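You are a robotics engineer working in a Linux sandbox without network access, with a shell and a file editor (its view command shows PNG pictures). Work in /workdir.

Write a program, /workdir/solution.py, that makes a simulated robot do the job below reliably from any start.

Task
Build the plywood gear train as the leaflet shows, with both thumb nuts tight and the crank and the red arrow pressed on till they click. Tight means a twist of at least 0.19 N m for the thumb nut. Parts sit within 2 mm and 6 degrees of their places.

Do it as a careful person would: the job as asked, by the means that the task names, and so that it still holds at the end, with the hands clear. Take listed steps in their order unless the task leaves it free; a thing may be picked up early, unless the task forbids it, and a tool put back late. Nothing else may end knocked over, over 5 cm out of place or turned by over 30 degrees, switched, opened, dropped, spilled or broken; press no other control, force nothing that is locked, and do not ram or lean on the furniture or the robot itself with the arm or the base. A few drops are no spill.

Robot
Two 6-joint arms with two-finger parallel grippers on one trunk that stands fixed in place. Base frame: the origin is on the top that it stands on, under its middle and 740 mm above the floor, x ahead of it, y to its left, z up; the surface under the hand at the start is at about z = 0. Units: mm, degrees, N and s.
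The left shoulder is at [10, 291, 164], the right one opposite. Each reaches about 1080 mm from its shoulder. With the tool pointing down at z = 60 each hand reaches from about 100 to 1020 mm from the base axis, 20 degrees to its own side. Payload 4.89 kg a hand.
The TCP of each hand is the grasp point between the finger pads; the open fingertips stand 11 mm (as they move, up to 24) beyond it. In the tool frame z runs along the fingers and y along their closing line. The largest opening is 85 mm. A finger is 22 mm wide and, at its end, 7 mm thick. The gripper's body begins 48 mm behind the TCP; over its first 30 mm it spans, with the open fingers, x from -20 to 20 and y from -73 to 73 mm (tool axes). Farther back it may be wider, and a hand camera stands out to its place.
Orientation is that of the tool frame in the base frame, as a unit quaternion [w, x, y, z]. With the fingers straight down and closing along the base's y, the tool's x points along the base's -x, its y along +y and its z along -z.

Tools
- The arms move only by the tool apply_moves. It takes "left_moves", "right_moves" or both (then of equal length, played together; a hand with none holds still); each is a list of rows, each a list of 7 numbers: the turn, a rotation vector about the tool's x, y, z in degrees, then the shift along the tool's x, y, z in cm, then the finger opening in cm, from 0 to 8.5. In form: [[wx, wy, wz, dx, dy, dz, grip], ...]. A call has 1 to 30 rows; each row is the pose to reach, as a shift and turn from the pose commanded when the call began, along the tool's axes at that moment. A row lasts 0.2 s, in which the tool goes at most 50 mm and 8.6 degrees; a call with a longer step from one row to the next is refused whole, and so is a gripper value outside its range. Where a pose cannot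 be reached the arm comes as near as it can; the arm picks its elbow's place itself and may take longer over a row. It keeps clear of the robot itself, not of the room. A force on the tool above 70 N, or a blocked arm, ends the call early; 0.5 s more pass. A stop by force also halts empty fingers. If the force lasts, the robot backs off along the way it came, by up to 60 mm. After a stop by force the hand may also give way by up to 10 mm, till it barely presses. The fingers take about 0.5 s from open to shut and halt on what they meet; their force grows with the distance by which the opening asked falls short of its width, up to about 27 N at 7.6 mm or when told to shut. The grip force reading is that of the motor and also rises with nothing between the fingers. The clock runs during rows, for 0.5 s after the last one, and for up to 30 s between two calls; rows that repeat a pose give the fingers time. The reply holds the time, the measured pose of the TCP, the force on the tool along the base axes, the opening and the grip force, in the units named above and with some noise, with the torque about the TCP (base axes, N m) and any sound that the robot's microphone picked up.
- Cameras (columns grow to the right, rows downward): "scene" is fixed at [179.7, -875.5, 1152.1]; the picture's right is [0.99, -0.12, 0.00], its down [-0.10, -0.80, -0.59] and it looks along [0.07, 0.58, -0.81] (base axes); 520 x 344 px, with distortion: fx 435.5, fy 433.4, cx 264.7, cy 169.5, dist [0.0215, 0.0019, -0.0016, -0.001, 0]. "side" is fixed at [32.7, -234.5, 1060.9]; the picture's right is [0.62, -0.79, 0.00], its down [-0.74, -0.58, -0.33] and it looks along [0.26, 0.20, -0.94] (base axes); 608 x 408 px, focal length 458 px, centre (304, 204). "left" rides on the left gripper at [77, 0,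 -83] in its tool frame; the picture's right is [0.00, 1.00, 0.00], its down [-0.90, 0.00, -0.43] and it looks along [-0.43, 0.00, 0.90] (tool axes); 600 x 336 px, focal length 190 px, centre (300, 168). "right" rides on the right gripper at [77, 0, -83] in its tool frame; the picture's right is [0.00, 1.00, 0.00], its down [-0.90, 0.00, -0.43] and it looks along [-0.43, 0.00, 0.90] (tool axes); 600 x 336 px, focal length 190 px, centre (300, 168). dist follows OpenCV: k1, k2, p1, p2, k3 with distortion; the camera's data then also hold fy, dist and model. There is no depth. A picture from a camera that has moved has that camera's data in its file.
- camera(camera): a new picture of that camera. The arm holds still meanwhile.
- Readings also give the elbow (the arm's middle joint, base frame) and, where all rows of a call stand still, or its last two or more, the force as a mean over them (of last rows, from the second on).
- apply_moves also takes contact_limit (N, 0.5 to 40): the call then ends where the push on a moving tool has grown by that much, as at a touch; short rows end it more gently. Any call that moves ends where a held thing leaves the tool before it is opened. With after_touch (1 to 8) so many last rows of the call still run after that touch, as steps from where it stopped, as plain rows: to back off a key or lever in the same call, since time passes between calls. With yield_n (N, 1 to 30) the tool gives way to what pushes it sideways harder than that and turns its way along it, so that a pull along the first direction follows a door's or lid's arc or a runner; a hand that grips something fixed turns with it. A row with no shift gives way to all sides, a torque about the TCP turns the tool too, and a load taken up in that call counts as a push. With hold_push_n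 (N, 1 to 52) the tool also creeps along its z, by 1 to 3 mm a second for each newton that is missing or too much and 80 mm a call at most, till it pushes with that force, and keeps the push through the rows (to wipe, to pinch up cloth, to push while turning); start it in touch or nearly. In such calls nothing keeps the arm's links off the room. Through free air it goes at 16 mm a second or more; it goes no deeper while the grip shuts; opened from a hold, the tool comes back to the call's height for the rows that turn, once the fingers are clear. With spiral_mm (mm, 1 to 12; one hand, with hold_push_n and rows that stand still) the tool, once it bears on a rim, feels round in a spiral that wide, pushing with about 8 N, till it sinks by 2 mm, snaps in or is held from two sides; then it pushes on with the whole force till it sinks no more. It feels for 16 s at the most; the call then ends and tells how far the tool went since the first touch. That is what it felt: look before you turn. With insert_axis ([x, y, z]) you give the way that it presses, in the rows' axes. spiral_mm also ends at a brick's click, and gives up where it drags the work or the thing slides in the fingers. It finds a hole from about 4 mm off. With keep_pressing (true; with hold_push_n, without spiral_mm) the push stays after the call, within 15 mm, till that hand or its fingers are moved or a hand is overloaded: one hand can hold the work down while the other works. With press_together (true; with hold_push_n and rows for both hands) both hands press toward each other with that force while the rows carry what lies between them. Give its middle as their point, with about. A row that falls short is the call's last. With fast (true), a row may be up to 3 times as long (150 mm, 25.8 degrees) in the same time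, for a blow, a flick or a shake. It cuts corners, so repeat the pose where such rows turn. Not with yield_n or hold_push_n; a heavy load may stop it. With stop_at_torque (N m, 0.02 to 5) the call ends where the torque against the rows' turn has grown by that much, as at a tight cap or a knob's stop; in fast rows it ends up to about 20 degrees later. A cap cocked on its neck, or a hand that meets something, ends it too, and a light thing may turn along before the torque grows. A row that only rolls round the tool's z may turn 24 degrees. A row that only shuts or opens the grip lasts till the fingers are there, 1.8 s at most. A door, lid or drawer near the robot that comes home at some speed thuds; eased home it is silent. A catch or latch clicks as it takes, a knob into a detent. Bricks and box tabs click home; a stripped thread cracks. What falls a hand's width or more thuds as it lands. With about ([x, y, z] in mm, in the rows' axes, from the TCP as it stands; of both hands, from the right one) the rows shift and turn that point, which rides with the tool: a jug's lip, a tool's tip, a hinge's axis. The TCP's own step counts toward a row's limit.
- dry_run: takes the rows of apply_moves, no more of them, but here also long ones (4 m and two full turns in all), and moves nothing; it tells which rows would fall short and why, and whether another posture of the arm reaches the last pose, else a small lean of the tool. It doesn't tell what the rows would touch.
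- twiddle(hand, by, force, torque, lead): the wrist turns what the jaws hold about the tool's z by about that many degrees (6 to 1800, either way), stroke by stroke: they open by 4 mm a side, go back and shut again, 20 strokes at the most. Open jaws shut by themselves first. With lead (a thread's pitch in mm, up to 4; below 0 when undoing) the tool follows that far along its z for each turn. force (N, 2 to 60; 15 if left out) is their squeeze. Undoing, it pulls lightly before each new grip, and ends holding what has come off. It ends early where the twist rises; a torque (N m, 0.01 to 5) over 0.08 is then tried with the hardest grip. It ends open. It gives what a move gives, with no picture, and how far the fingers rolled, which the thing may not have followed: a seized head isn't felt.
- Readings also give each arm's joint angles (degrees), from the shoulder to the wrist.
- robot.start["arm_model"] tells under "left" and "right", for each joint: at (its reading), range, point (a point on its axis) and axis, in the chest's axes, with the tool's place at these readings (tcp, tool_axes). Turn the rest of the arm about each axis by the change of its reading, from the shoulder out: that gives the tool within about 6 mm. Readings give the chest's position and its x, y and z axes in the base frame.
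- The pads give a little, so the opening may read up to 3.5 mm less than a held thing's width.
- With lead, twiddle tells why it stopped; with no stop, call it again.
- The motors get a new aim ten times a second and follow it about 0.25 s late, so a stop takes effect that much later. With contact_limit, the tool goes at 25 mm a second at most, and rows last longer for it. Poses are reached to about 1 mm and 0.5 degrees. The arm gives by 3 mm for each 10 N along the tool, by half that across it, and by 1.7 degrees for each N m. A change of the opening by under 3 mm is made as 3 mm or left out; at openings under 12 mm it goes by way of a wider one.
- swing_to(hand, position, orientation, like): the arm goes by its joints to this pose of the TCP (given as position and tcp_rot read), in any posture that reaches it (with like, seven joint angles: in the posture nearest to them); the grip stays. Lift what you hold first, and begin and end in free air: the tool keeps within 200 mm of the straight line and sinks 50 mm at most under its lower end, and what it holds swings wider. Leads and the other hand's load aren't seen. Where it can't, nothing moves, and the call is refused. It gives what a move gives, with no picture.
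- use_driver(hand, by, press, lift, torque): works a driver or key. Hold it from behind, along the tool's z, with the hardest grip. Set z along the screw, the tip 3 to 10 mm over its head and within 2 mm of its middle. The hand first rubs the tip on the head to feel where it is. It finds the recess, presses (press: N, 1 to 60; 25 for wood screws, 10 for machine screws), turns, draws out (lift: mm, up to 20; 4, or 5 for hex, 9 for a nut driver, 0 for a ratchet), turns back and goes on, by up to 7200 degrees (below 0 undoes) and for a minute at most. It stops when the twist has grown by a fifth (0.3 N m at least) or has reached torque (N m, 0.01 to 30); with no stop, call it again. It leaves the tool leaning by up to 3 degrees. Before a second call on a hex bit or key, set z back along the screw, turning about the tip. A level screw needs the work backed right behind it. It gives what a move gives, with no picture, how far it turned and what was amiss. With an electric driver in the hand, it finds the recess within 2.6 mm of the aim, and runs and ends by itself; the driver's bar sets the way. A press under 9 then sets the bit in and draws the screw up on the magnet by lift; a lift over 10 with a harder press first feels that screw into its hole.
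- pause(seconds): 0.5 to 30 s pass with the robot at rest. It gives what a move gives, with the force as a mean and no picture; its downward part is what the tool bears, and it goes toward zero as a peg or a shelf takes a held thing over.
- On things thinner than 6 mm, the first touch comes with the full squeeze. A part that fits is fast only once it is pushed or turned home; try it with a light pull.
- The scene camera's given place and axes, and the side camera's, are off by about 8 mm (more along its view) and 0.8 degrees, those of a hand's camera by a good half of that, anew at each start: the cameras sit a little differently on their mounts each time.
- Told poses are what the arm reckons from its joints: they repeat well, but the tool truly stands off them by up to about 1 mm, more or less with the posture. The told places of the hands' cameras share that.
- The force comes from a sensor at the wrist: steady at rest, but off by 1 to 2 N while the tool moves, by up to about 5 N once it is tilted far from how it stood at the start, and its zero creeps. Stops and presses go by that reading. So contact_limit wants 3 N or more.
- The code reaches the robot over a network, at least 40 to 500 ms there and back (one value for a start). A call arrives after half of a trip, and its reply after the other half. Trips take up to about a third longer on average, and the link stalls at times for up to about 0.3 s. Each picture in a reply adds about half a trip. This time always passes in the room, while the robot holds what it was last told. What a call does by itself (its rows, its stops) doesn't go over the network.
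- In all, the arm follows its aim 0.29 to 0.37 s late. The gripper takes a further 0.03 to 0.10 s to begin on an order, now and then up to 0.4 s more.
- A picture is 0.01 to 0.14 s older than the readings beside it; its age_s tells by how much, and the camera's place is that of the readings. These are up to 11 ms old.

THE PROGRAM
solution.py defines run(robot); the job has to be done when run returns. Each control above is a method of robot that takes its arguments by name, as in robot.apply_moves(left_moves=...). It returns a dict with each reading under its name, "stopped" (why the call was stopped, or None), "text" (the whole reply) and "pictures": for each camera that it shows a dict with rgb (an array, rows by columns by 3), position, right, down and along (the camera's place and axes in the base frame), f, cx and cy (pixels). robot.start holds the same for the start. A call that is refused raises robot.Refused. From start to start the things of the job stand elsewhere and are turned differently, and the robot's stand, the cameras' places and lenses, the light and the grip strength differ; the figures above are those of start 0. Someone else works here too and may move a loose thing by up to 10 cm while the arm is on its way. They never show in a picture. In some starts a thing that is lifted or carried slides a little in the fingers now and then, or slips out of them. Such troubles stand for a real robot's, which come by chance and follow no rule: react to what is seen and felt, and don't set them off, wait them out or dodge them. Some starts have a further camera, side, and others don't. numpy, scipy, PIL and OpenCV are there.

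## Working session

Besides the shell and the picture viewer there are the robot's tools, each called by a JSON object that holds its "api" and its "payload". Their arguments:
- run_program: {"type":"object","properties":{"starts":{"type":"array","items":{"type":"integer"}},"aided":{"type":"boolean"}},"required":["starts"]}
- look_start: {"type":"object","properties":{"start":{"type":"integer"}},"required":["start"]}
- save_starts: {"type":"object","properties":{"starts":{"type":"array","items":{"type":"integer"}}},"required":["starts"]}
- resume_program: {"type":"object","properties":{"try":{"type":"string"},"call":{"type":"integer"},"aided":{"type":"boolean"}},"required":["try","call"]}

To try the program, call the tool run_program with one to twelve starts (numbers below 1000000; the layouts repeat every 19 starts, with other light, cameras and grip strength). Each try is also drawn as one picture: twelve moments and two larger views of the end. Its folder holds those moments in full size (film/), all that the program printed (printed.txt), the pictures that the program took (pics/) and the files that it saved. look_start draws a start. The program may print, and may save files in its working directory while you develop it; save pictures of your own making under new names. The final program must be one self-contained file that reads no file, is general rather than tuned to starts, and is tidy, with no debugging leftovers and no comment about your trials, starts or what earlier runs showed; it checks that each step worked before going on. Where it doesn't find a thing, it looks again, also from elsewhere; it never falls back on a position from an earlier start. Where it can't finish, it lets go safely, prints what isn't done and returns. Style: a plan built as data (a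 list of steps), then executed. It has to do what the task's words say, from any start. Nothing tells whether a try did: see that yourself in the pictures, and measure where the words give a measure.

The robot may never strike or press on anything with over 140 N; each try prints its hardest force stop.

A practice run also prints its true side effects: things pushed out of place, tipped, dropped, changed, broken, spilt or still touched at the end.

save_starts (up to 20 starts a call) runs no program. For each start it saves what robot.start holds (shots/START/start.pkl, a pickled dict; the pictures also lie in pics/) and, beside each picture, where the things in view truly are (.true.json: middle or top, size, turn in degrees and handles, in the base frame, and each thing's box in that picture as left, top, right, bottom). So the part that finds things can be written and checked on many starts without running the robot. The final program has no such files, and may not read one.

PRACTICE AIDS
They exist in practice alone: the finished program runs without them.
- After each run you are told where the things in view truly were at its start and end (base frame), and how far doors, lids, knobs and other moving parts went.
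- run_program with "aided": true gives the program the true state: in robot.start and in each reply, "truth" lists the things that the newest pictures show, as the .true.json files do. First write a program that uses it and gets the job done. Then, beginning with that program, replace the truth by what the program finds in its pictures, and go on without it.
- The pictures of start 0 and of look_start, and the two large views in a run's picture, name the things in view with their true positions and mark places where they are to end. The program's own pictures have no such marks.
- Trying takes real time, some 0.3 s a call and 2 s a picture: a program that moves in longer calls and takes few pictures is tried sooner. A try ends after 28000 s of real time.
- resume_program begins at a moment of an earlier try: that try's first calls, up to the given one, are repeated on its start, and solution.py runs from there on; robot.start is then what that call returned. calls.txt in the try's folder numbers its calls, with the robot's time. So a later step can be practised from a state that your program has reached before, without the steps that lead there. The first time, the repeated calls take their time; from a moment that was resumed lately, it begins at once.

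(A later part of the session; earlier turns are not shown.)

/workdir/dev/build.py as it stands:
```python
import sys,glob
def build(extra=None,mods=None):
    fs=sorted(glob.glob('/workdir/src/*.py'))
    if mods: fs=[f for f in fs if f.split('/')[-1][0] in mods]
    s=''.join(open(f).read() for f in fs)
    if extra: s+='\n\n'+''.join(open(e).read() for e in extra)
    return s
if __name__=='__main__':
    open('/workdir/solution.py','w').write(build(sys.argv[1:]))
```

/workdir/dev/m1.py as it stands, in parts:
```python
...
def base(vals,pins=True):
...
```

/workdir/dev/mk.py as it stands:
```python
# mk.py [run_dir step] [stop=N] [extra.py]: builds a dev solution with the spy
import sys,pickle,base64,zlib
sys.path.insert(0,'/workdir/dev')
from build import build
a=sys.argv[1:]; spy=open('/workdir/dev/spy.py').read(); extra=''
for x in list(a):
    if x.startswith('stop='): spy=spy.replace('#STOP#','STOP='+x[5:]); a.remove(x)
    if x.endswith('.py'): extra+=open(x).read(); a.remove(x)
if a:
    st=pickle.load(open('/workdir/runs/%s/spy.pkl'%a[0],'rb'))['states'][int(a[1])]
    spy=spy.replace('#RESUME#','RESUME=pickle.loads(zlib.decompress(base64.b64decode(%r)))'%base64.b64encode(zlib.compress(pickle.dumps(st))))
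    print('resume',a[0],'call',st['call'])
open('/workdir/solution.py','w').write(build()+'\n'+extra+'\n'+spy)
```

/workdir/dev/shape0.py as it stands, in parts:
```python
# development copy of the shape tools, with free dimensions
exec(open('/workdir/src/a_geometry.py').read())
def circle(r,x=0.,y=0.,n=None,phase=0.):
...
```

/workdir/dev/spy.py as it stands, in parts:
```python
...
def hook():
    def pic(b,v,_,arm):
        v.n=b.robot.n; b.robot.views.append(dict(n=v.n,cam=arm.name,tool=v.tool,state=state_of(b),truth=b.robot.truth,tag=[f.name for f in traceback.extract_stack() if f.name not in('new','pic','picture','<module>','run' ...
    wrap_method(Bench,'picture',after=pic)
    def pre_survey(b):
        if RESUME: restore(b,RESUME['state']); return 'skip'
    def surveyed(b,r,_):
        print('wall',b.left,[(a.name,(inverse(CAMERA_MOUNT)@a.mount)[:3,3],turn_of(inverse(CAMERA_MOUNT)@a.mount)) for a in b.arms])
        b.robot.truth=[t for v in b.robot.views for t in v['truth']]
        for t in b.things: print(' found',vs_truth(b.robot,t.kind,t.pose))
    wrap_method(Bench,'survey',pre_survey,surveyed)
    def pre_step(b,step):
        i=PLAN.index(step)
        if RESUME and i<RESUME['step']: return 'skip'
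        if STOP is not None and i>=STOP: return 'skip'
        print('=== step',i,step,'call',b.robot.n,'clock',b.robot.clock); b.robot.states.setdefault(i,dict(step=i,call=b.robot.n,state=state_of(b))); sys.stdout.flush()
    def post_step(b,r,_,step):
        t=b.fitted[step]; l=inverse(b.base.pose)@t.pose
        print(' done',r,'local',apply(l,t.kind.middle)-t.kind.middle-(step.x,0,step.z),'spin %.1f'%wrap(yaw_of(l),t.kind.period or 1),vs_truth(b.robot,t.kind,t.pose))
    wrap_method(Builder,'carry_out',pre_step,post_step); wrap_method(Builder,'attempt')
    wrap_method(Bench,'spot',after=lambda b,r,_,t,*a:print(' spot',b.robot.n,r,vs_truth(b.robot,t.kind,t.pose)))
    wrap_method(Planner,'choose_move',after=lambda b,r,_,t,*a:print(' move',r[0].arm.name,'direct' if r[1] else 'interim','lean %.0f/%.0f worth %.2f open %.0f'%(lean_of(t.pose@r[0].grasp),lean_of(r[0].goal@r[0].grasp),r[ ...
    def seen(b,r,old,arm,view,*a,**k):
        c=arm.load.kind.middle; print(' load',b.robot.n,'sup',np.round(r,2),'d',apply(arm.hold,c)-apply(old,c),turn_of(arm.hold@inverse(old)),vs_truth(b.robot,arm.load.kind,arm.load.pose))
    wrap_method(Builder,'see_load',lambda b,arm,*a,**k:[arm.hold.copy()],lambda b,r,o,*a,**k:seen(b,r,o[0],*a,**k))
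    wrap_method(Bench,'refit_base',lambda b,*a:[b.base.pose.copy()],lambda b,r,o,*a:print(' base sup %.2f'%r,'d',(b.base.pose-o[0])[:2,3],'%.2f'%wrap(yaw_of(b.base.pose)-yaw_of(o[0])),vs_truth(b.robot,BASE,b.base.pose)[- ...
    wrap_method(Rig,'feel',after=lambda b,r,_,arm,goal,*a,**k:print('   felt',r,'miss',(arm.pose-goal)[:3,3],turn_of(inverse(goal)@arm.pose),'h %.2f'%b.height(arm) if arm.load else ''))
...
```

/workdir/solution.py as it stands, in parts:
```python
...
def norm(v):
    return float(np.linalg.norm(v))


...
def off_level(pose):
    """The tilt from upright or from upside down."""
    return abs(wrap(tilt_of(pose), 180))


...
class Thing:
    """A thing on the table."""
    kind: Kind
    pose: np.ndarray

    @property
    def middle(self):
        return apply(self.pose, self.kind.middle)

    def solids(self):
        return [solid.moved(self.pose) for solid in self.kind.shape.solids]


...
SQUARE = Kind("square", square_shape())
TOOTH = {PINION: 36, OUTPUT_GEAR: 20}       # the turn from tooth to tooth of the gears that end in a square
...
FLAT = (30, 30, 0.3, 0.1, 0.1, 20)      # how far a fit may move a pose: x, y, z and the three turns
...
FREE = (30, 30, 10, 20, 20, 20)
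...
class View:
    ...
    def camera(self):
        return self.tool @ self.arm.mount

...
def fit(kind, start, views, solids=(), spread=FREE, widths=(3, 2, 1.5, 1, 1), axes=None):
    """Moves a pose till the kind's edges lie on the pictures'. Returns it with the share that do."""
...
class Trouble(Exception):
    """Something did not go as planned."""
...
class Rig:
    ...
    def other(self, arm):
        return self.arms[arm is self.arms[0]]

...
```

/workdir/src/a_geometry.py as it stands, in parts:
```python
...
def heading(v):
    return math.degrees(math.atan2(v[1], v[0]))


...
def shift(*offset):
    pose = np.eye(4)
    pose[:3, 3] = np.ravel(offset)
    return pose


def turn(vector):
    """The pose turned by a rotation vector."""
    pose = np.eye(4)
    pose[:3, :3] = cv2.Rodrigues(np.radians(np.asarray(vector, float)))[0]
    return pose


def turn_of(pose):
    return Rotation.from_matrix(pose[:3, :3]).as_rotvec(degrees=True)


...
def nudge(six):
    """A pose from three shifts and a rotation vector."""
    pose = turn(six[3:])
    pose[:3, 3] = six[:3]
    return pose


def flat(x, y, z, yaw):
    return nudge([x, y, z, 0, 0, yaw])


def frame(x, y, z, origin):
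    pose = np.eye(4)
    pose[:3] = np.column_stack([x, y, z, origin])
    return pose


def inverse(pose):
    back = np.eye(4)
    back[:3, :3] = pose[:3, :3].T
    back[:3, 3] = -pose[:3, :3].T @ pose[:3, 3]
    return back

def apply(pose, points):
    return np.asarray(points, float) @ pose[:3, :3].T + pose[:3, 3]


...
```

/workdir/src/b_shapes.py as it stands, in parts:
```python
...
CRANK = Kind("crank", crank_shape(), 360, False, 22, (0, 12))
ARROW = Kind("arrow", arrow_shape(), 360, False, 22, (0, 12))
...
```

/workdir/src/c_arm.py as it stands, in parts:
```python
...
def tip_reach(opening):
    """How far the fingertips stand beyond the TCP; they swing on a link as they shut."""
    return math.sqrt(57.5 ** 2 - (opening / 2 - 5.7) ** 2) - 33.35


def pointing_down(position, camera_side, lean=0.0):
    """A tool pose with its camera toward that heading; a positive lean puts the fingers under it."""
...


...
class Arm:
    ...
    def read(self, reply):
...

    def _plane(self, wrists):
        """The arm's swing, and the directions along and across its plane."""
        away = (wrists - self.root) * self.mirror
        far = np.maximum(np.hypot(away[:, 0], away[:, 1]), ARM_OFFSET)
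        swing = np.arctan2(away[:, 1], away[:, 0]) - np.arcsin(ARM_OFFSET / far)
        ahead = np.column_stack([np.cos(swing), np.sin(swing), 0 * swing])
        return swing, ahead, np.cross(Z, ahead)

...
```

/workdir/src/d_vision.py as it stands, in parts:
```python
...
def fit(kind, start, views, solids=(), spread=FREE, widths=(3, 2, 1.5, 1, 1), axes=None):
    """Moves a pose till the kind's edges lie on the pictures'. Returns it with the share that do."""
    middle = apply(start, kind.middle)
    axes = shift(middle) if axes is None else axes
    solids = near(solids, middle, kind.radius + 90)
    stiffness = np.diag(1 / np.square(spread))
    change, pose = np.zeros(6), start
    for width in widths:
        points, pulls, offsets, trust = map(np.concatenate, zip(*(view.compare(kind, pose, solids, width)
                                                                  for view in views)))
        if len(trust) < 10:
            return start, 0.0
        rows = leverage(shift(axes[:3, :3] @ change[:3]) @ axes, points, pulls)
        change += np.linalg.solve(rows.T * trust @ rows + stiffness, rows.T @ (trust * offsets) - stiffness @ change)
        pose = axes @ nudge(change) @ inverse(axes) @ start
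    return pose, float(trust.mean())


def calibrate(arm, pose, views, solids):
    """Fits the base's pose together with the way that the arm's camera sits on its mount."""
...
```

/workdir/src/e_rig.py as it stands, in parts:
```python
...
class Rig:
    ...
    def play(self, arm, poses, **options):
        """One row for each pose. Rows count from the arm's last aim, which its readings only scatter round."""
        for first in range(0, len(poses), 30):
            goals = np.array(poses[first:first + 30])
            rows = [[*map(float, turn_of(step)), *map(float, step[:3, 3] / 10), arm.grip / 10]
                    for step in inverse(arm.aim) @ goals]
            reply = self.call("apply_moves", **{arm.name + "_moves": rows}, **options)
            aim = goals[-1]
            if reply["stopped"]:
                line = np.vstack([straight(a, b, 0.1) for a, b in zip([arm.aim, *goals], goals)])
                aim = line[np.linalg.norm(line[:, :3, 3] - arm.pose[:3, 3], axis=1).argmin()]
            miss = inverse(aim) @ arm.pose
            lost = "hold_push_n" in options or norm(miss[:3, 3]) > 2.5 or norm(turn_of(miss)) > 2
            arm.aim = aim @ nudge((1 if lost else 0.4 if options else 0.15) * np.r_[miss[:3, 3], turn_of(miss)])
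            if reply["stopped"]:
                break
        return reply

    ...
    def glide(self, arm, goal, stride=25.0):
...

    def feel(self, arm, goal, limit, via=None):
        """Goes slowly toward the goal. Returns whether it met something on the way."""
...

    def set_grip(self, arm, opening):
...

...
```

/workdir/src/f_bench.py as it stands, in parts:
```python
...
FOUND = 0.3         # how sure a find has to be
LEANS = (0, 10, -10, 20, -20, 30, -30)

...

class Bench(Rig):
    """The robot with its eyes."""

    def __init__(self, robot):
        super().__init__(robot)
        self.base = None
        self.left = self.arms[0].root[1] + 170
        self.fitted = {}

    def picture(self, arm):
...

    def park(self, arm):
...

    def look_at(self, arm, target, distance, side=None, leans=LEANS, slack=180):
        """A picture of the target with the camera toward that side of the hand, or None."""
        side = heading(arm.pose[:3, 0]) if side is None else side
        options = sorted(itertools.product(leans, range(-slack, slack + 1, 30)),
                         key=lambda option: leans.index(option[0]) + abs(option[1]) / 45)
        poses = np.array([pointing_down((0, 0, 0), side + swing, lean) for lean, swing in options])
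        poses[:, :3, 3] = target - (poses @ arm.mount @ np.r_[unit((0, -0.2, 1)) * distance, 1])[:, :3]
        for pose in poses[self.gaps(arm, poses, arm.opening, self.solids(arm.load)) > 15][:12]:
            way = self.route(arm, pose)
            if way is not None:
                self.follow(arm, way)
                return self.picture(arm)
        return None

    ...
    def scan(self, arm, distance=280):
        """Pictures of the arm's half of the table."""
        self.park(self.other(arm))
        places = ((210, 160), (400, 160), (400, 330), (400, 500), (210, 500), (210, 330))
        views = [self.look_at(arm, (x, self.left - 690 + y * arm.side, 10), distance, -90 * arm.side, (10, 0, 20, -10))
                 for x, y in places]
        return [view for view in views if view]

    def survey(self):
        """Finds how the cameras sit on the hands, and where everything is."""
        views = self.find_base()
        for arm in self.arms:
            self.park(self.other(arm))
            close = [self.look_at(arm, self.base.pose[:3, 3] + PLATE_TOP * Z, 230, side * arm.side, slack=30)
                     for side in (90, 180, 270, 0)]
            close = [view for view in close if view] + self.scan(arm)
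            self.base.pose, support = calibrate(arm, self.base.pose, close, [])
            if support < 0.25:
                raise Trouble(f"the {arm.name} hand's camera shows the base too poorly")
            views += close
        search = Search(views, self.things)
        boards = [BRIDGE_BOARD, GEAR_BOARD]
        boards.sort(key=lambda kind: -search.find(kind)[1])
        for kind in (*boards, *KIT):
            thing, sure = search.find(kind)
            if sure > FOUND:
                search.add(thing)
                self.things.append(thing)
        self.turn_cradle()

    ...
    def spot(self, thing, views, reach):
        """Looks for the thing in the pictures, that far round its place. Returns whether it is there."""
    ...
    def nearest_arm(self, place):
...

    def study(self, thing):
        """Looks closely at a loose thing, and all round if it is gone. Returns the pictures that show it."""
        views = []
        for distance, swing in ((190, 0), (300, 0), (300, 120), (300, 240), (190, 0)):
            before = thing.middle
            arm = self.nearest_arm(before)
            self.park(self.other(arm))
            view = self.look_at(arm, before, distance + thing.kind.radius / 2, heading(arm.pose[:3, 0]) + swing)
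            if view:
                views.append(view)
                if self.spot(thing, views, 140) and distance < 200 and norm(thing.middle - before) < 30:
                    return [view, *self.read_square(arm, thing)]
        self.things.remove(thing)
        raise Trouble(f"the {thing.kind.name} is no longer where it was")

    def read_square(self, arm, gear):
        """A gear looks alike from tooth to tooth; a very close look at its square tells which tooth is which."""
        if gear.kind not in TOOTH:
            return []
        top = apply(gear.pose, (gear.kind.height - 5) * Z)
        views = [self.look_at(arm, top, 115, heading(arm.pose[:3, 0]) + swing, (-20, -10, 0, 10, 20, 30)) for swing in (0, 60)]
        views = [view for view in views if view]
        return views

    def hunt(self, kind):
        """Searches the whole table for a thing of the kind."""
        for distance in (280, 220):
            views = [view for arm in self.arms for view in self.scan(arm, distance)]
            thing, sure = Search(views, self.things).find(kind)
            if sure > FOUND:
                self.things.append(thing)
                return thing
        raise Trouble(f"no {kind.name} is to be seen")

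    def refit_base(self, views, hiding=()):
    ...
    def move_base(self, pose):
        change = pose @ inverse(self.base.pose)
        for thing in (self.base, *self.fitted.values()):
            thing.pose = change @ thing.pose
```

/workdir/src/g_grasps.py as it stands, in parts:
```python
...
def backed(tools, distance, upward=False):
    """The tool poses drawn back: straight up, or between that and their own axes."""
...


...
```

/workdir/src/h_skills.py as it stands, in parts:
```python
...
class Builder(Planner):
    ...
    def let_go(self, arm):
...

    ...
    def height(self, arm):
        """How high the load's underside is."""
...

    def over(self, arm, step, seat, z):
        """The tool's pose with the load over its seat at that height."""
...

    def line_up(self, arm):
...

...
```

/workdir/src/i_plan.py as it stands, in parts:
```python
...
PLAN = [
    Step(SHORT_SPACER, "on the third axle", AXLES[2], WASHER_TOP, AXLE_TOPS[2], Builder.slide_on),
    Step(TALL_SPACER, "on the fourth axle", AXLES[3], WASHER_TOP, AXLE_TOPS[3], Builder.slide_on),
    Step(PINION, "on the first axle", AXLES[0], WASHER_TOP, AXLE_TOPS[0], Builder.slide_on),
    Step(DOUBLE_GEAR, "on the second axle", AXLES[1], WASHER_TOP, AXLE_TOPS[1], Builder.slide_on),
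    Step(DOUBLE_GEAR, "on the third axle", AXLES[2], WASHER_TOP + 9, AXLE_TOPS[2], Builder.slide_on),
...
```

```bash
cd /workdir && python - <<'E'
import re
def sub(f,a,b,n=1):
    s=open(f).read(); assert s.count(a)>=1,(f,a); open(f,'w').write(s.replace(a,b) if n==0 else s.replace(a,b,n))
sub('src/a_geometry.py','''def frame(x, y, z, origin):
    pose = np.eye(4)
    pose[:3] = np.column_stack([x, y, z, origin])
    return pose
''','''def frame(x, y, z, origin):
    """The rigid pose nearest to these axes."""
    pose = shift(origin)
    left, _, right = np.linalg.svd(np.column_stack([x, y, z]))
    pose[:3, :3] = left @ right
    return pose


def rigid(pose):
    return frame(*pose[:3].T)
''')
sub('src/d_vision.py','''    return pose, float(trust.mean())


def calibrate''','''    return rigid(pose), float(trust.mean())


def calibrate''')
sub('src/e_rig.py','''            arm.aim = aim @ nudge((1 if lost else 0.4 if options else 0.15) * np.r_[miss[:3, 3], turn_of(miss)])
''','''            trust = 1 if lost else 0.4 if options else 0.15
            arm.aim = rigid(aim @ nudge(trust * np.r_[miss[:3, 3], turn_of(miss)]))
''')
sub('src/f_bench.py','''        for thing in (self.base, *self.fitted.values()):
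            thing.pose = change @ thing.pose''','''        for thing in (self.base, *self.fitted.values()):
            thing.pose = rigid(change @ thing.pose)''')
E
cat > /tmp/ex1.py <<'E'

_restore0=None
def experiment(self,arm,step,seat):
    if step.kind is ARROW: seat=shift(step.x,0,0)@turn(40*Z)@shift(-step.x,0,0)@seat; self.glide(arm,self.over(arm,step,seat,step.entry+6)); self.line_up(arm)
    self.feel(arm, self.over(arm, step, seat, step.z - 1), 8)
    self.picture(arm)
    if self.height(arm)>step.entry-2.5:
        self.play(arm, [arm.aim] * 3, hold_push_n=8, spiral_mm=3, insert_axis=list(map(float, -arm.pose[2, :3]))); print('h',self.height(arm))
        self.picture(arm)
    if step.kind is CRANK:
        for push in (10,15,20,25,30,35,40,45):
            reply=self.play(arm,[arm.aim]*8,hold_push_n=push); print('h',self.height(arm),arm.force,[ (t['centre'],t['yaw']) for t in reply.get('truth',[]) if t['name']=='crank'])
            self.picture(arm); print([ (t['centre'],t['yaw'],t['tilt']) for t in self.robot.truth if t['name']=='crank'])
            if 'click' in reply['text']: print(reply['text']); break
        self.let_go(arm)
    else:
        self.let_go(arm); self.picture(arm); print([ (t['centre'],t['yaw'],t['tilt']) for t in self.robot.truth if t['name']=='arrow'])
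        self.set_grip(arm,0)
        top=apply(self.base.pose,(step.x,0,step.z+12+tip_reach(0)))
        tool=pointing_down(top,heading(arm.pose[:3,0]))
        self.glide(arm,backed(tool,20,True)); self.feel(arm,backed(tool,-2,True),5)
        for push in (10,20,30,40,50):
            reply=self.play(arm,[arm.aim]*8,hold_push_n=push); print('above',arm.pose[2,3]-top[2],arm.force)
            self.picture(arm); print([ (t['centre'],t['yaw'],t['tilt']) for t in self.robot.truth if t['name']=='arrow'])
            if 'click' in reply['text']: print(reply['text']); break
        self.glide(arm,backed(tool,70,True))
for s in PLAN[11:]: s.fasten=experiment
_survey=Bench.survey
_carry=Builder.carry_out
def carry(self,step):
    if step is PLAN[11]:
        self.base.pose=flat(325,146,0,-92.8)
        for s,t in self.fitted.items(): t.pose=self.base.pose@shift(s.x,0,s.z)
    return _carry(self,step)
Builder.carry_out=carry
E
python dev/mk.py 011_start23 11 /tmp/ex1.py
```

```text
resume 011_start23 call 372
```

```bash
cd /workdir && python - <<'E'
def sub(f,a,b,n=1):
    s=open(f).read(); assert s.count(a)>=1,(f,a); open(f,'w').write(s.replace(a,b) if n==0 else s.replace(a,b,n))
s=open('src/f_bench.py').read()
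i=s.index('    def study(self'); j=s.index('    def hunt(self')
s=s[:i]+'''    def study(self, thing):
        """Looks closely at a loose thing, and all round if it is gone. Returns the pictures that show it."""
        views, swings = [], [120, 120, 0]
        distance, swing = CLOSE, 0
        for _ in range(7):
            before = thing.middle
            arm = self.nearest_arm(before)
            self.park(self.other(arm))
            view = self.look_at(arm, before, distance + thing.kind.radius / 2, swing)
            views += [view] if view else []
            found = bool(view) and self.spot(thing, views, 140)
            if found and distance == CLOSE and norm(thing.middle - before) < 30:
                return [view, *self.walk_round(arm, thing, view)]
            if not found and not swings:
                break
            distance, swing = (CLOSE, 0) if found else (300, swings.pop())
        self.things.remove(thing)
        raise Trouble(f"the {thing.kind.name} is no longer where it was")

    def walk_round(self, arm, thing, first):
        """Closer looks from other sides, at a thing that lies askew or has a square to be read."""
        kind, tilted = thing.kind, off_level(thing.pose) > 4
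        if not tilted and kind not in TOOTH:
            return []
        target = apply(thing.pose, (kind.height - 8) * Z) if kind in TOOTH and not tilted else thing.middle
        views = [self.look_at(arm, target, 120, swing, STEEP_LAST) for swing in (0, 70, 70)]
        views = [view for view in views if view]
        solids = self.solids(thing)
        thing.pose, _ = fit(kind, thing.pose, [first, *views], solids, FREE if tilted else FLAT, (2, 1.5, 1, 1))
        if kind in TOOTH:
            thing.pose = read_square(thing, [first, *views], solids)
        return views

'''+s[j:]
s=s.replace('''    def look_at(self, arm, target, distance, side=None, leans=LEANS, slack=180):
        """A picture of the target with the camera toward that side of the hand, or None."""
        side = heading(arm.pose[:3, 0]) if side is None else side
''','''    def look_at(self, arm, target, distance, swing=0, leans=LEANS, slack=180):
        """A picture of the target with the camera swung round the hand by about that much, or None."""
        side = heading(arm.pose[:3, 0]) + swing
''').replace('''side + swing, lean) for lean, swing in options''','''side + more, lean) for lean, more in options''')
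s=s.replace('''        views = [self.look_at(arm, (x, self.left - 690 + y * arm.side, 10), distance, -90 * arm.side, (10, 0, 20, -10))
                 for x, y in places]''','''        views = [self.look_at(arm, (x, self.left - 690 + y * arm.side, 10), distance,
                              -90 * arm.side - arm.facing, (10, 0, 20, -10)) for x, y in places]''')
s=s.replace("230, side * arm.side, slack=30)","230, side * arm.side - arm.facing, slack=30)")
s=s.replace("side = heading(arm.pose[:3, 0]) + swing","side = arm.facing + swing")
s=s.replace("LEANS = (0, 10, -10, 20, -20, 30, -30)","CLOSE = 190.0       # how far the camera is from a thing that it studies\nLEANS = (0, 10, -10, 20, -20, 30, -30)\nSTEEP_LAST = (-20, -10, 0, 10, 20, 30)")
s=s.replace('''class Bench(Rig):''','''def read_square(gear, views, solids):
    """A gear looks alike from tooth to tooth; its square tells which tooth is which. Returns its pose."""
    spins = [gear.pose @ turn(spin * Z) for spin in range(0, 180, TOOTH[gear.kind])]
    up = shift(0, 0, gear.kind.height - SQUARE.height)
    supports = [fit(SQUARE, pose @ up, views, solids, (0.5, 0.5, 0.3, 0.01, 0.01, 0.01), (1.5, 1, 0.7))[1] for pose in spins]
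    return spins[int(np.argmax(supports))]


class Bench(Rig):''')
open('src/f_bench.py','w').write(s)
sub('src/c_arm.py','''    def _plane(self, wrists):''','''    @property
    def facing(self):
        """The heading of the side of the hand that has the camera."""
        return heading(self.pose[:3, 0])

    def _plane(self, wrists):''')
E
cat > /tmp/ex1.py <<'E'

def show(self,name): self.picture(self.arms[0] if self.arms[0].pose[1,3]<300 else self.arms[1]); print('   TRUE',[ (t['name'],t['centre'],t['yaw'],t['tilt']) for t in self.robot.truth if t['name'] in(name,'drive pinion' if name=='crank' else 'output gear')])
def experiment(self,arm,step,seat):
    name=step.kind.name; mode=(int(self.robot.start['left_position'][0]*10)+(step.kind is CRANK))%2
    self.feel(arm, self.over(arm, step, seat, step.z - 1), 8)
    show(self,name)
    if self.height(arm)>step.entry-2.5:
        self.play(arm, [arm.aim] * 3, hold_push_n=8, spiral_mm=3, insert_axis=list(map(float, -arm.pose[2, :3]))); print('h',self.height(arm))
        show(self,name)
    if mode:
        for push in (10,15,20,25,30,35,40,45):
            reply=self.play(arm,[arm.aim]*8,hold_push_n=push); print('h',self.height(arm),arm.force)
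            show(self,name)
            if 'click' in reply['text']: break
        self.let_go(arm)
    else:
        self.let_go(arm); show(self,name)
        self.set_grip(arm,0)
        top=apply(self.base.pose,(step.x,0,step.z+12+tip_reach(0)))
        tool=pointing_down(top,heading(arm.pose[:3,0]))
        self.glide(arm,backed(tool,20,True)); self.feel(arm,backed(tool,-2,True),5)
        for push in (10,20,30,40,50):
            reply=self.play(arm,[arm.aim]*8,hold_push_n=push); print('above',arm.pose[2,3]-top[2],arm.force)
            show(self,name)
            if 'click' in reply['text']: break
        self.glide(arm,backed(tool,70,True)); self.set_grip(arm,40)
for s in PLAN[11:]: s.fasten=experiment
PLAN[:]=[PLAN[i] for i in(1,2,11,5,12)]
E
sed -i "s/wrap_method(Bench,'spot',/wrap_method(Bench,'walk_round',after=lambda b,r,_,arm,t,*a:r and print(' round',len(r),vs_truth(b.robot,t.kind,t.pose)))\n    wrap_method(Bench,'spot',/" dev/spy.py; python dev/mk.py /tmp/ex1.py && python -c "
exec(open('solution.py').read()); print(len(PLAN))"
```

```text
5
```

{"api": "run_program", "payload": {"starts": [23,29,32,35,37,21], "aided": true}}

```text
start 23: the program ran to its end; ended at 497 s after 291 calls; force stops 0; side effects: none; picture: runs/012_start23/film.png
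truly, at the start (base frame, mm): gear train base middle [327.0, 146.0, 37.0], turned -92.0 degrees; drive pinion middle [445.0, 550.0, 34.0], turned -106.0 degrees; double gear middle [355.0, 445.0, 24.0], turned -74.0 degrees; double gear middle [221.0, 175.0, 8.0], turned -43.0 degrees; output gear middle [224.0, 547.0, 41.0], turned 128.0 degrees; short spacer middle [311.0, 519.0, 21.0], turned 174.0 degrees; tall spacer middle [290.0, 469.0, 25.0], turned -49.0 degrees; pillar sleeve middle [426.0, -81.0, 18.0], turned -149.0 degrees; pillar sleeve middle [290.0, -97.0, 34.0], turned 27.0 degrees; bridge plate middle [368.0, -152.0, 28.0], turned -91.0 degrees; thumb nut middle [322.0, -327.0, 6.0], turned -65.0 degrees; thumb nut middle [200.0, -172.0, 6.0], turned 50.0 degrees; crank middle [291.0, -163.0, 27.0], turned -103.0 degrees; arrow middle [206.0, -59.0, 6.0], turned 163.0 degrees; gear train leaflet middle [589.0, 197.0, 133.0], turned -94.0 degrees; bridge parts board middle [306.0, -151.0, 13.0], turned -91.0 degrees
truly, at the end (base frame, mm): gear train base middle [327.0, 146.0, 37.0], turned -92.0 degrees; drive pinion middle [330.0, 210.0, 56.0], turned 96.0 degrees; double gear middle [355.0, 445.0, 24.0], turned -74.0 degrees; double gear middle [221.0, 175.0, 8.0], turned -43.0 degrees; output gear middle [224.0, 547.0, 41.0], turned 128.0 degrees; short spacer middle [311.0, 519.0, 21.0], turned 174.0 degrees; tall spacer middle [324.0, 82.0, 31.0], turned 111.0 degrees; pillar sleeve middle [426.0, -81.0, 18.0], turned -149.0 degrees; pillar sleeve middle [290.0, -97.0, 34.0], turned 27.0 degrees; bridge plate middle [368.0, -152.0, 28.0], turned -91.0 degrees; thumb nut middle [322.0, -327.0, 6.0], turned -65.0 degrees; thumb nut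 middle [200.0, -172.0, 6.0], turned 50.0 degrees; crank middle [318.0, 209.0, 91.0], turned -85.0 degrees; arrow middle [206.0, -59.0, 6.0], turned 163.0 degrees; gear parts board middle [312.0, 433.0, 8.0], turned -87.0 degrees; gear train leaflet middle [589.0, 197.0, 133.0], turned -94.0 degrees
EXC Trouble('the crank is no longer where it was')
['=== step 2 the crank on the drive pinion call 130 clock 238.2'] ['TROUBLE in attempt : the right hand did not arrive (out of reach)', 'TROUBLE in attempt : the crank is no longer where it was', 'TROUBLE in attempt : the crank is no longer where it was', 'TROUBLE in attempt : the crank is no longer where it was', 'TROUBLE in carry_out : the crank is no longer where it was', 'END clock 496.5 cpu 78']

start 29: the program ran to its end; ended at 385 s after 219 calls; force stops 0; side effects: none; picture: runs/012_start29/film.png
truly, at the start (base frame, mm): gear train base middle [295.0, 71.0, 37.0], turned 33.0 degrees; drive pinion middle [334.0, 234.0, 50.0], turned 69.0 degrees; double gear middle [355.0, 390.0, 24.0], turned -108.0 degrees; double gear middle [168.0, 274.0, 8.0], turned -83.0 degrees; output gear middle [415.0, 252.0, 41.0], turned -64.0 degrees; short spacer middle [196.0, 411.0, 5.0], turned 129.0 degrees; tall spacer middle [311.0, 325.0, 25.0], turned -128.0 degrees; pillar sleeve middle [337.0, -389.0, 34.0], turned 17.0 degrees; pillar sleeve middle [287.0, -227.0, 34.0], turned -83.0 degrees; bridge plate middle [392.0, -270.0, 28.0], turned -89.0 degrees; thumb nut middle [198.0, -139.0, 6.0], turned 92.0 degrees; thumb nut middle [370.0, -86.0, 6.0], turned 36.0 degrees; crank middle [300.0, -308.0, 27.0], turned -59.0 degrees; arrow middle [277.0, -181.0, 22.0], turned 106.0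 degrees; gear train leaflet middle [585.0, 99.0, 133.0], turned -85.0 degrees; gear parts board middle [341.0, 338.0, 8.0], turned -91.0 degrees
truly, at the end (base frame, mm): gear train base middle [295.0, 71.0, 37.0], turned 33.0 degrees; drive pinion middle [242.0, 35.0, 56.0], turned -146.0 degrees; double gear middle [355.0, 390.0, 24.0], turned -108.0 degrees; double gear middle [168.0, 274.0, 8.0], turned -83.0 degrees; output gear middle [415.0, 252.0, 41.0], turned -64.0 degrees; short spacer middle [196.0, 411.0, 5.0], turned 129.0 degrees; tall spacer middle [349.0, 106.0, 31.0], turned -168.0 degrees; pillar sleeve middle [337.0, -389.0, 34.0], turned 17.0 degrees; pillar sleeve middle [287.0, -227.0, 34.0], turned -83.0 degrees; bridge plate middle [392.0, -270.0, 28.0], turned -89.0 degrees; thumb nut middle [198.0, -139.0, 6.0], turned 92.0 degrees; thumb nut middle [370.0, -86.0, 6.0], turned 36.0 degrees; crank middle [249.0, 25.0, 91.0], turned 34.0 degrees; arrow middle [277.0, -181.0, 22.0], turned 106.0 degrees; gear parts board middle [341.0, 338.0, 8.0], turned -91.0 degrees; bridge parts board middle [330.0, -271.0, 13.0], turned -89.0 degrees
EXC Trouble('the left hand did not arrive (out of reach)')
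['=== step 2 the crank on the drive pinion call 129 clock 246.5'] ['TROUBLE in attempt : the right hand did not arrive (out of reach)', 'TROUBLE in attempt : the crank is no longer where it was', 'TROUBLE in attempt : the left hand did not arrive (out of reach)', 'TROUBLE in attempt : the left hand did not arrive (out of reach)', 'TROUBLE in carry_out : the left hand did not arrive (out of reach)', 'END clock 385.1 cpu 37']

start 32: the program ran to its end; ended at 136 s after 72 calls; force stops 0; side effects: none; picture: runs/012_start32/film.png
truly, at the start (base frame, mm): gear train base middle [320.0, 95.0, 37.0], turned -90.0 degrees; drive pinion middle [438.0, 544.0, 34.0], turned -117.0 degrees; double gear middle [364.0, 400.0, 24.0], turned -77.0 degrees; double gear middle [351.0, 558.0, 8.0], turned 98.0 degrees; output gear middle [210.0, 215.0, 25.0], turned -138.0 degrees; short spacer middle [397.0, 297.0, 21.0], turned 27.0 degrees; tall spacer middle [275.0, 387.0, 25.0], turned -88.0 degrees; pillar sleeve middle [250.0, -189.0, 34.0], turned 131.0 degrees; pillar sleeve middle [309.0, -146.0, 34.0], turned -87.0 degrees; bridge plate middle [372.0, -194.0, 28.0], turned -87.0 degrees; thumb nut middle [283.0, -390.0, 6.0], turned -24.0 degrees; thumb nut middle [183.0, -160.0, 6.0], turned -156.0 degrees; crank middle [282.0, -236.0, 27.0], turned -57.0 degrees; arrow middle [414.0, -10.0, 6.0], turned -80.0 degrees; gear train leaflet middle [581.0, 140.0, 133.0], turned -89.0 degrees; gear parts board middle [320.0, 390.0, 8.0], turned -90.0 degrees
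truly, at the end (base frame, mm): gear train base middle [320.0, 95.0, 37.0], turned -90.0 degrees; drive pinion middle [438.0, 544.0, 34.0], turned -117.0 degrees; double gear middle [364.0, 400.0, 24.0], turned -77.0 degrees; double gear middle [351.0, 558.0, 8.0], turned 98.0 degrees; output gear middle [210.0, 215.0, 25.0], turned -138.0 degrees; short spacer middle [397.0, 297.0, 21.0], turned 27.0 degrees; tall spacer middle [275.0, 387.0, 25.0], turned -88.0 degrees; pillar sleeve middle [250.0, -189.0, 34.0], turned 131.0 degrees; pillar sleeve middle [309.0, -146.0, 34.0], turned -87.0 degrees; bridge plate middle [372.0, -194.0, 28.0], turned -87.0 degrees; thumb nut middle [283.0, -390.0, 6.0], turned -24.0 degrees; thumb nut middle [183.0, -160.0, 6.0], turned -156.0 degrees; crank middle [282.0, -236.0, 27.0], turned -57.0 degrees; arrow middle [414.0, -10.0, 6.0], turned -80.0 degrees; bridge parts board middle [310.0, -198.0, 13.0], turned -87.0 degrees; gear parts board middle [320.0, 390.0, 8.0], turned -90.0 degrees
EXC Trouble('the right hand did not arrive (out of reach)')
[] ['TROUBLE in survey : the right hand did not arrive (out of reach)', 'END clock 136.0 cpu 3']

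start 35: the program ran to its end; ended at 227 s after 117 calls; force stops 0; side effects: none; picture: runs/012_start35/film.png
truly, at the start (base frame, mm): gear train base middle [324.0, 62.0, 37.0], turned -2.0 degrees; drive pinion middle [250.0, 165.0, 34.0], turned -178.0 degrees; double gear middle [346.0, 356.0, 24.0], turned -81.0 degrees; double gear middle [180.0, 364.0, 8.0], turned 55.0 degrees; output gear middle [380.0, 245.0, 41.0], turned -161.0 degrees; short spacer middle [465.0, 427.0, 5.0], turned -157.0 degrees; tall spacer middle [274.0, 365.0, 25.0], turned 180.0 degrees; pillar sleeve middle [370.0, -50.0, 18.0], turned 12.0 degrees; pillar sleeve middle [315.0, -241.0, 34.0], turned -59.0 degrees; bridge plate middle [361.0, -269.0, 28.0], turned -90.0 degrees; thumb nut middle [172.0, -120.0, 6.0], turned 4.0 degrees; thumb nut middle [431.0, -238.0, 6.0], turned 5.0 degrees; crank middle [296.0, -280.0, 27.0], turned -83.0 degrees; arrow middle [307.0, -143.0, 22.0], turned -156.0 degrees; gear train leaflet middle [612.0, 96.0, 133.0], turned -90.0 degrees; gear parts board middle [301.0, 348.0, 8.0], turned -94.0 degrees
truly, at the end (base frame, mm): gear train base middle [324.0, 62.0, 37.0], turned -2.0 degrees; drive pinion middle [253.0, 145.0, 34.0], turned 128.0 degrees; double gear middle [346.0, 356.0, 24.0], turned -81.0 degrees; double gear middle [180.0, 364.0, 8.0], turned 55.0 degrees; output gear middle [380.0, 245.0, 41.0], turned -161.0 degrees; short spacer middle [465.0, 427.0, 5.0], turned -157.0 degrees; tall spacer middle [388.0, 60.0, 31.0], turned 66.0 degrees; pillar sleeve middle [370.0, -50.0, 18.0], turned 12.0 degrees; pillar sleeve middle [315.0, -241.0, 34.0], turned -59.0 degrees; bridge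 plate middle [361.0, -269.0, 28.0], turned -90.0 degrees; thumb nut middle [172.0, -120.0, 6.0], turned 4.0 degrees; thumb nut middle [431.0, -238.0, 6.0], turned 5.0 degrees; crank middle [296.0, -280.0, 27.0], turned -83.0 degrees; arrow middle [307.0, -143.0, 22.0], turned -156.0 degrees; gear parts board middle [301.0, 348.0, 8.0], turned -94.0 degrees; bridge parts board middle [299.0, -269.0, 13.0], turned -90.0 degrees
EXC Trouble('the left hand did not arrive (stopped in row 8 (left hand): the held thing left the tool; the commanded pose is now the measured one)')
['=== step 1 the drive pinion on the first axle call 97 clock 191.2'] ['TROUBLE in attempt : the left hand did not arrive (stopped in row 8 (left hand): the held thing left the tool; the commanded pose is now the measured one)', 'TROUBLE in carry_out : the left hand did not arrive (stopped in row 8 (left hand): the held thing left the tool; the commanded pose is now the measured one)', 'END clock 227.2 cpu 29']

start 37: the program ran to its end; ended at 493 s after 339 calls; force stops 0; side effects: none; picture: runs/012_start37/film.png
truly, at the start (base frame, mm): gear train base middle [287.0, -57.0, 37.0], turned 67.0 degrees; drive pinion middle [461.0, 188.0, 34.0], turned -166.0 degrees; double gear middle [364.0, 250.0, 24.0], turned -77.0 degrees; double gear middle [235.0, 144.0, 24.0], turned 111.0 degrees; output gear middle [368.0, 160.0, 41.0], turned -90.0 degrees; short spacer middle [433.0, 107.0, 5.0], turned -31.0 degrees; tall spacer middle [273.0, 292.0, 25.0], turned 105.0 degrees; pillar sleeve middle [467.0, -356.0, 18.0], turned -105.0 degrees; pillar sleeve middle [336.0, -303.0, 34.0], turned -87.0 degrees; bridge plate middle [398.0, -352.0, 28.0], turned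 -87.0 degrees; thumb nut middle [183.0, -270.0, 6.0], turned -165.0 degrees; thumb nut middle [208.0, -391.0, 6.0], turned -168.0 degrees; crank middle [331.0, -354.0, 27.0], turned 104.0 degrees; arrow middle [289.0, -553.0, 6.0], turned -15.0 degrees; gear train leaflet middle [614.0, -39.0, 133.0], turned -90.0 degrees; bridge parts board middle [337.0, -355.0, 13.0], turned -87.0 degrees
truly, at the end (base frame, mm): gear train base middle [287.0, -56.0, 37.0], turned 67.0 degrees; drive pinion middle [262.0, -115.0, 56.0], turned 68.0 degrees; double gear middle [364.0, 250.0, 24.0], turned -77.0 degrees; double gear middle [235.0, 144.0, 24.0], turned 111.0 degrees; output gear middle [368.0, 160.0, 41.0], turned -90.0 degrees; short spacer middle [433.0, 107.0, 5.0], turned -31.0 degrees; tall spacer middle [312.0, 3.0, 31.0], turned -90.0 degrees; pillar sleeve middle [467.0, -356.0, 18.0], turned -105.0 degrees; pillar sleeve middle [336.0, -303.0, 34.0], turned -87.0 degrees; bridge plate middle [398.0, -352.0, 28.0], turned -87.0 degrees; thumb nut middle [183.0, -270.0, 6.0], turned -165.0 degrees; thumb nut middle [208.0, -391.0, 6.0], turned -168.0 degrees; crank middle [273.0, -120.0, 91.0], turned 68.0 degrees; arrow middle [289.0, -553.0, 6.0], turned -15.0 degrees; bridge parts board middle [337.0, -355.0, 13.0], turned -87.0 degrees; gear parts board middle [320.0, 240.0, 8.0], turned -90.0 degrees
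EXC Trouble('no crank is to be seen')
['=== step 2 the crank on the drive pinion call 128 clock 221.2'] ['TROUBLE in attempt : the right hand did not arrive (out of reach)', 'TROUBLE in attempt : the crank is no longer where it was', 'TROUBLE in attempt : no crank is to be seen', 'TROUBLE in attempt : no crank is to be seen', 'TROUBLE in carry_out : no crank is to be seen', 'END clock 493.3 cpu 40']

start 21: the program ran to its end; ended at 442 s after 208 calls; force stops 0; side effects: none; picture: runs/012_start21/film.png
truly, at the start (base frame, mm): gear train base middle [231.0, 34.0, 37.0], turned 176.0 degrees; drive pinion middle [145.0, 263.0, 34.0], turned 88.0 degrees; double gear middle [315.0, 345.0, 24.0], turned -78.0 degrees; double gear middle [400.0, 311.0, 8.0], turned 18.0 degrees; output gear middle [327.0, 530.0, 25.0], turned -24.0 degrees; short spacer middle [164.0, 494.0, 5.0], turned 60.0 degrees; tall spacer middle [252.0, 367.0, 25.0], turned -138.0 degrees; pillar sleeve middle [137.0, -79.0, 18.0], turned -24.0 degrees; pillar sleeve middle [295.0, -237.0, 34.0], turned -167.0 degrees; bridge plate middle [346.0, -247.0, 28.0], turned -87.0 degrees; thumb nut middle [357.0, -76.0, 6.0], turned 39.0 degrees; thumb nut middle [232.0, -101.0, 6.0], turned -169.0 degrees; crank middle [240.0, -210.0, 27.0], turned -133.0 degrees; arrow middle [224.0, -408.0, 6.0], turned -89.0 degrees; gear train leaflet middle [563.0, 1.0, 133.0], turned -91.0 degrees; gear parts board middle [271.0, 336.0, 8.0], turned -91.0 degrees
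truly, at the end (base frame, mm): gear train base middle [231.0, 34.0, 37.0], turned 176.0 degrees; drive pinion middle [295.0, 29.0, 56.0], turned -5.0 degrees; double gear middle [315.0, 345.0, 24.0], turned -78.0 degrees; double gear middle [400.0, 311.0, 8.0], turned 18.0 degrees; output gear middle [327.0, 530.0, 25.0], turned -24.0 degrees; short spacer middle [164.0, 494.0, 5.0], turned 60.0 degrees; tall spacer middle [167.0, 38.0, 31.0], turned 63.0 degrees; pillar sleeve middle [137.0, -79.0, 18.0], turned -24.0 degrees; pillar sleeve middle [295.0, -237.0, 34.0], turned -167.0 degrees; bridge plate middle [346.0, -247.0, 28.0], turned -87.0 degrees; thumb nut middle [357.0, -76.0, 6.0], turned 39.0 degrees; thumb nut middle [232.0, -101.0, 6.0], turned -169.0 degrees; crank middle [296.0, 41.0, 91.0], turned 174.0 degrees; arrow middle [224.0, -408.0, 6.0], turned -89.0 degrees; gear parts board middle [271.0, 336.0, 8.0], turned -91.0 degrees; bridge parts board middle [284.0, -250.0, 13.0], turned -87.0 degrees
EXC Trouble('the left hand did not arrive (out of reach)')
['=== step 2 the crank on the drive pinion call 130 clock 290.2'] ['TROUBLE in attempt : the right hand did not arrive (out of reach)', 'TROUBLE in attempt : the crank is no longer where it was', 'TROUBLE in attempt : the left hand did not arrive (out of reach)', 'TROUBLE in attempt : the left hand did not arrive (out of reach)', 'TROUBLE in carry_out : the left hand did not arrive (out of reach)', 'END clock 441.5 cpu 33']
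```

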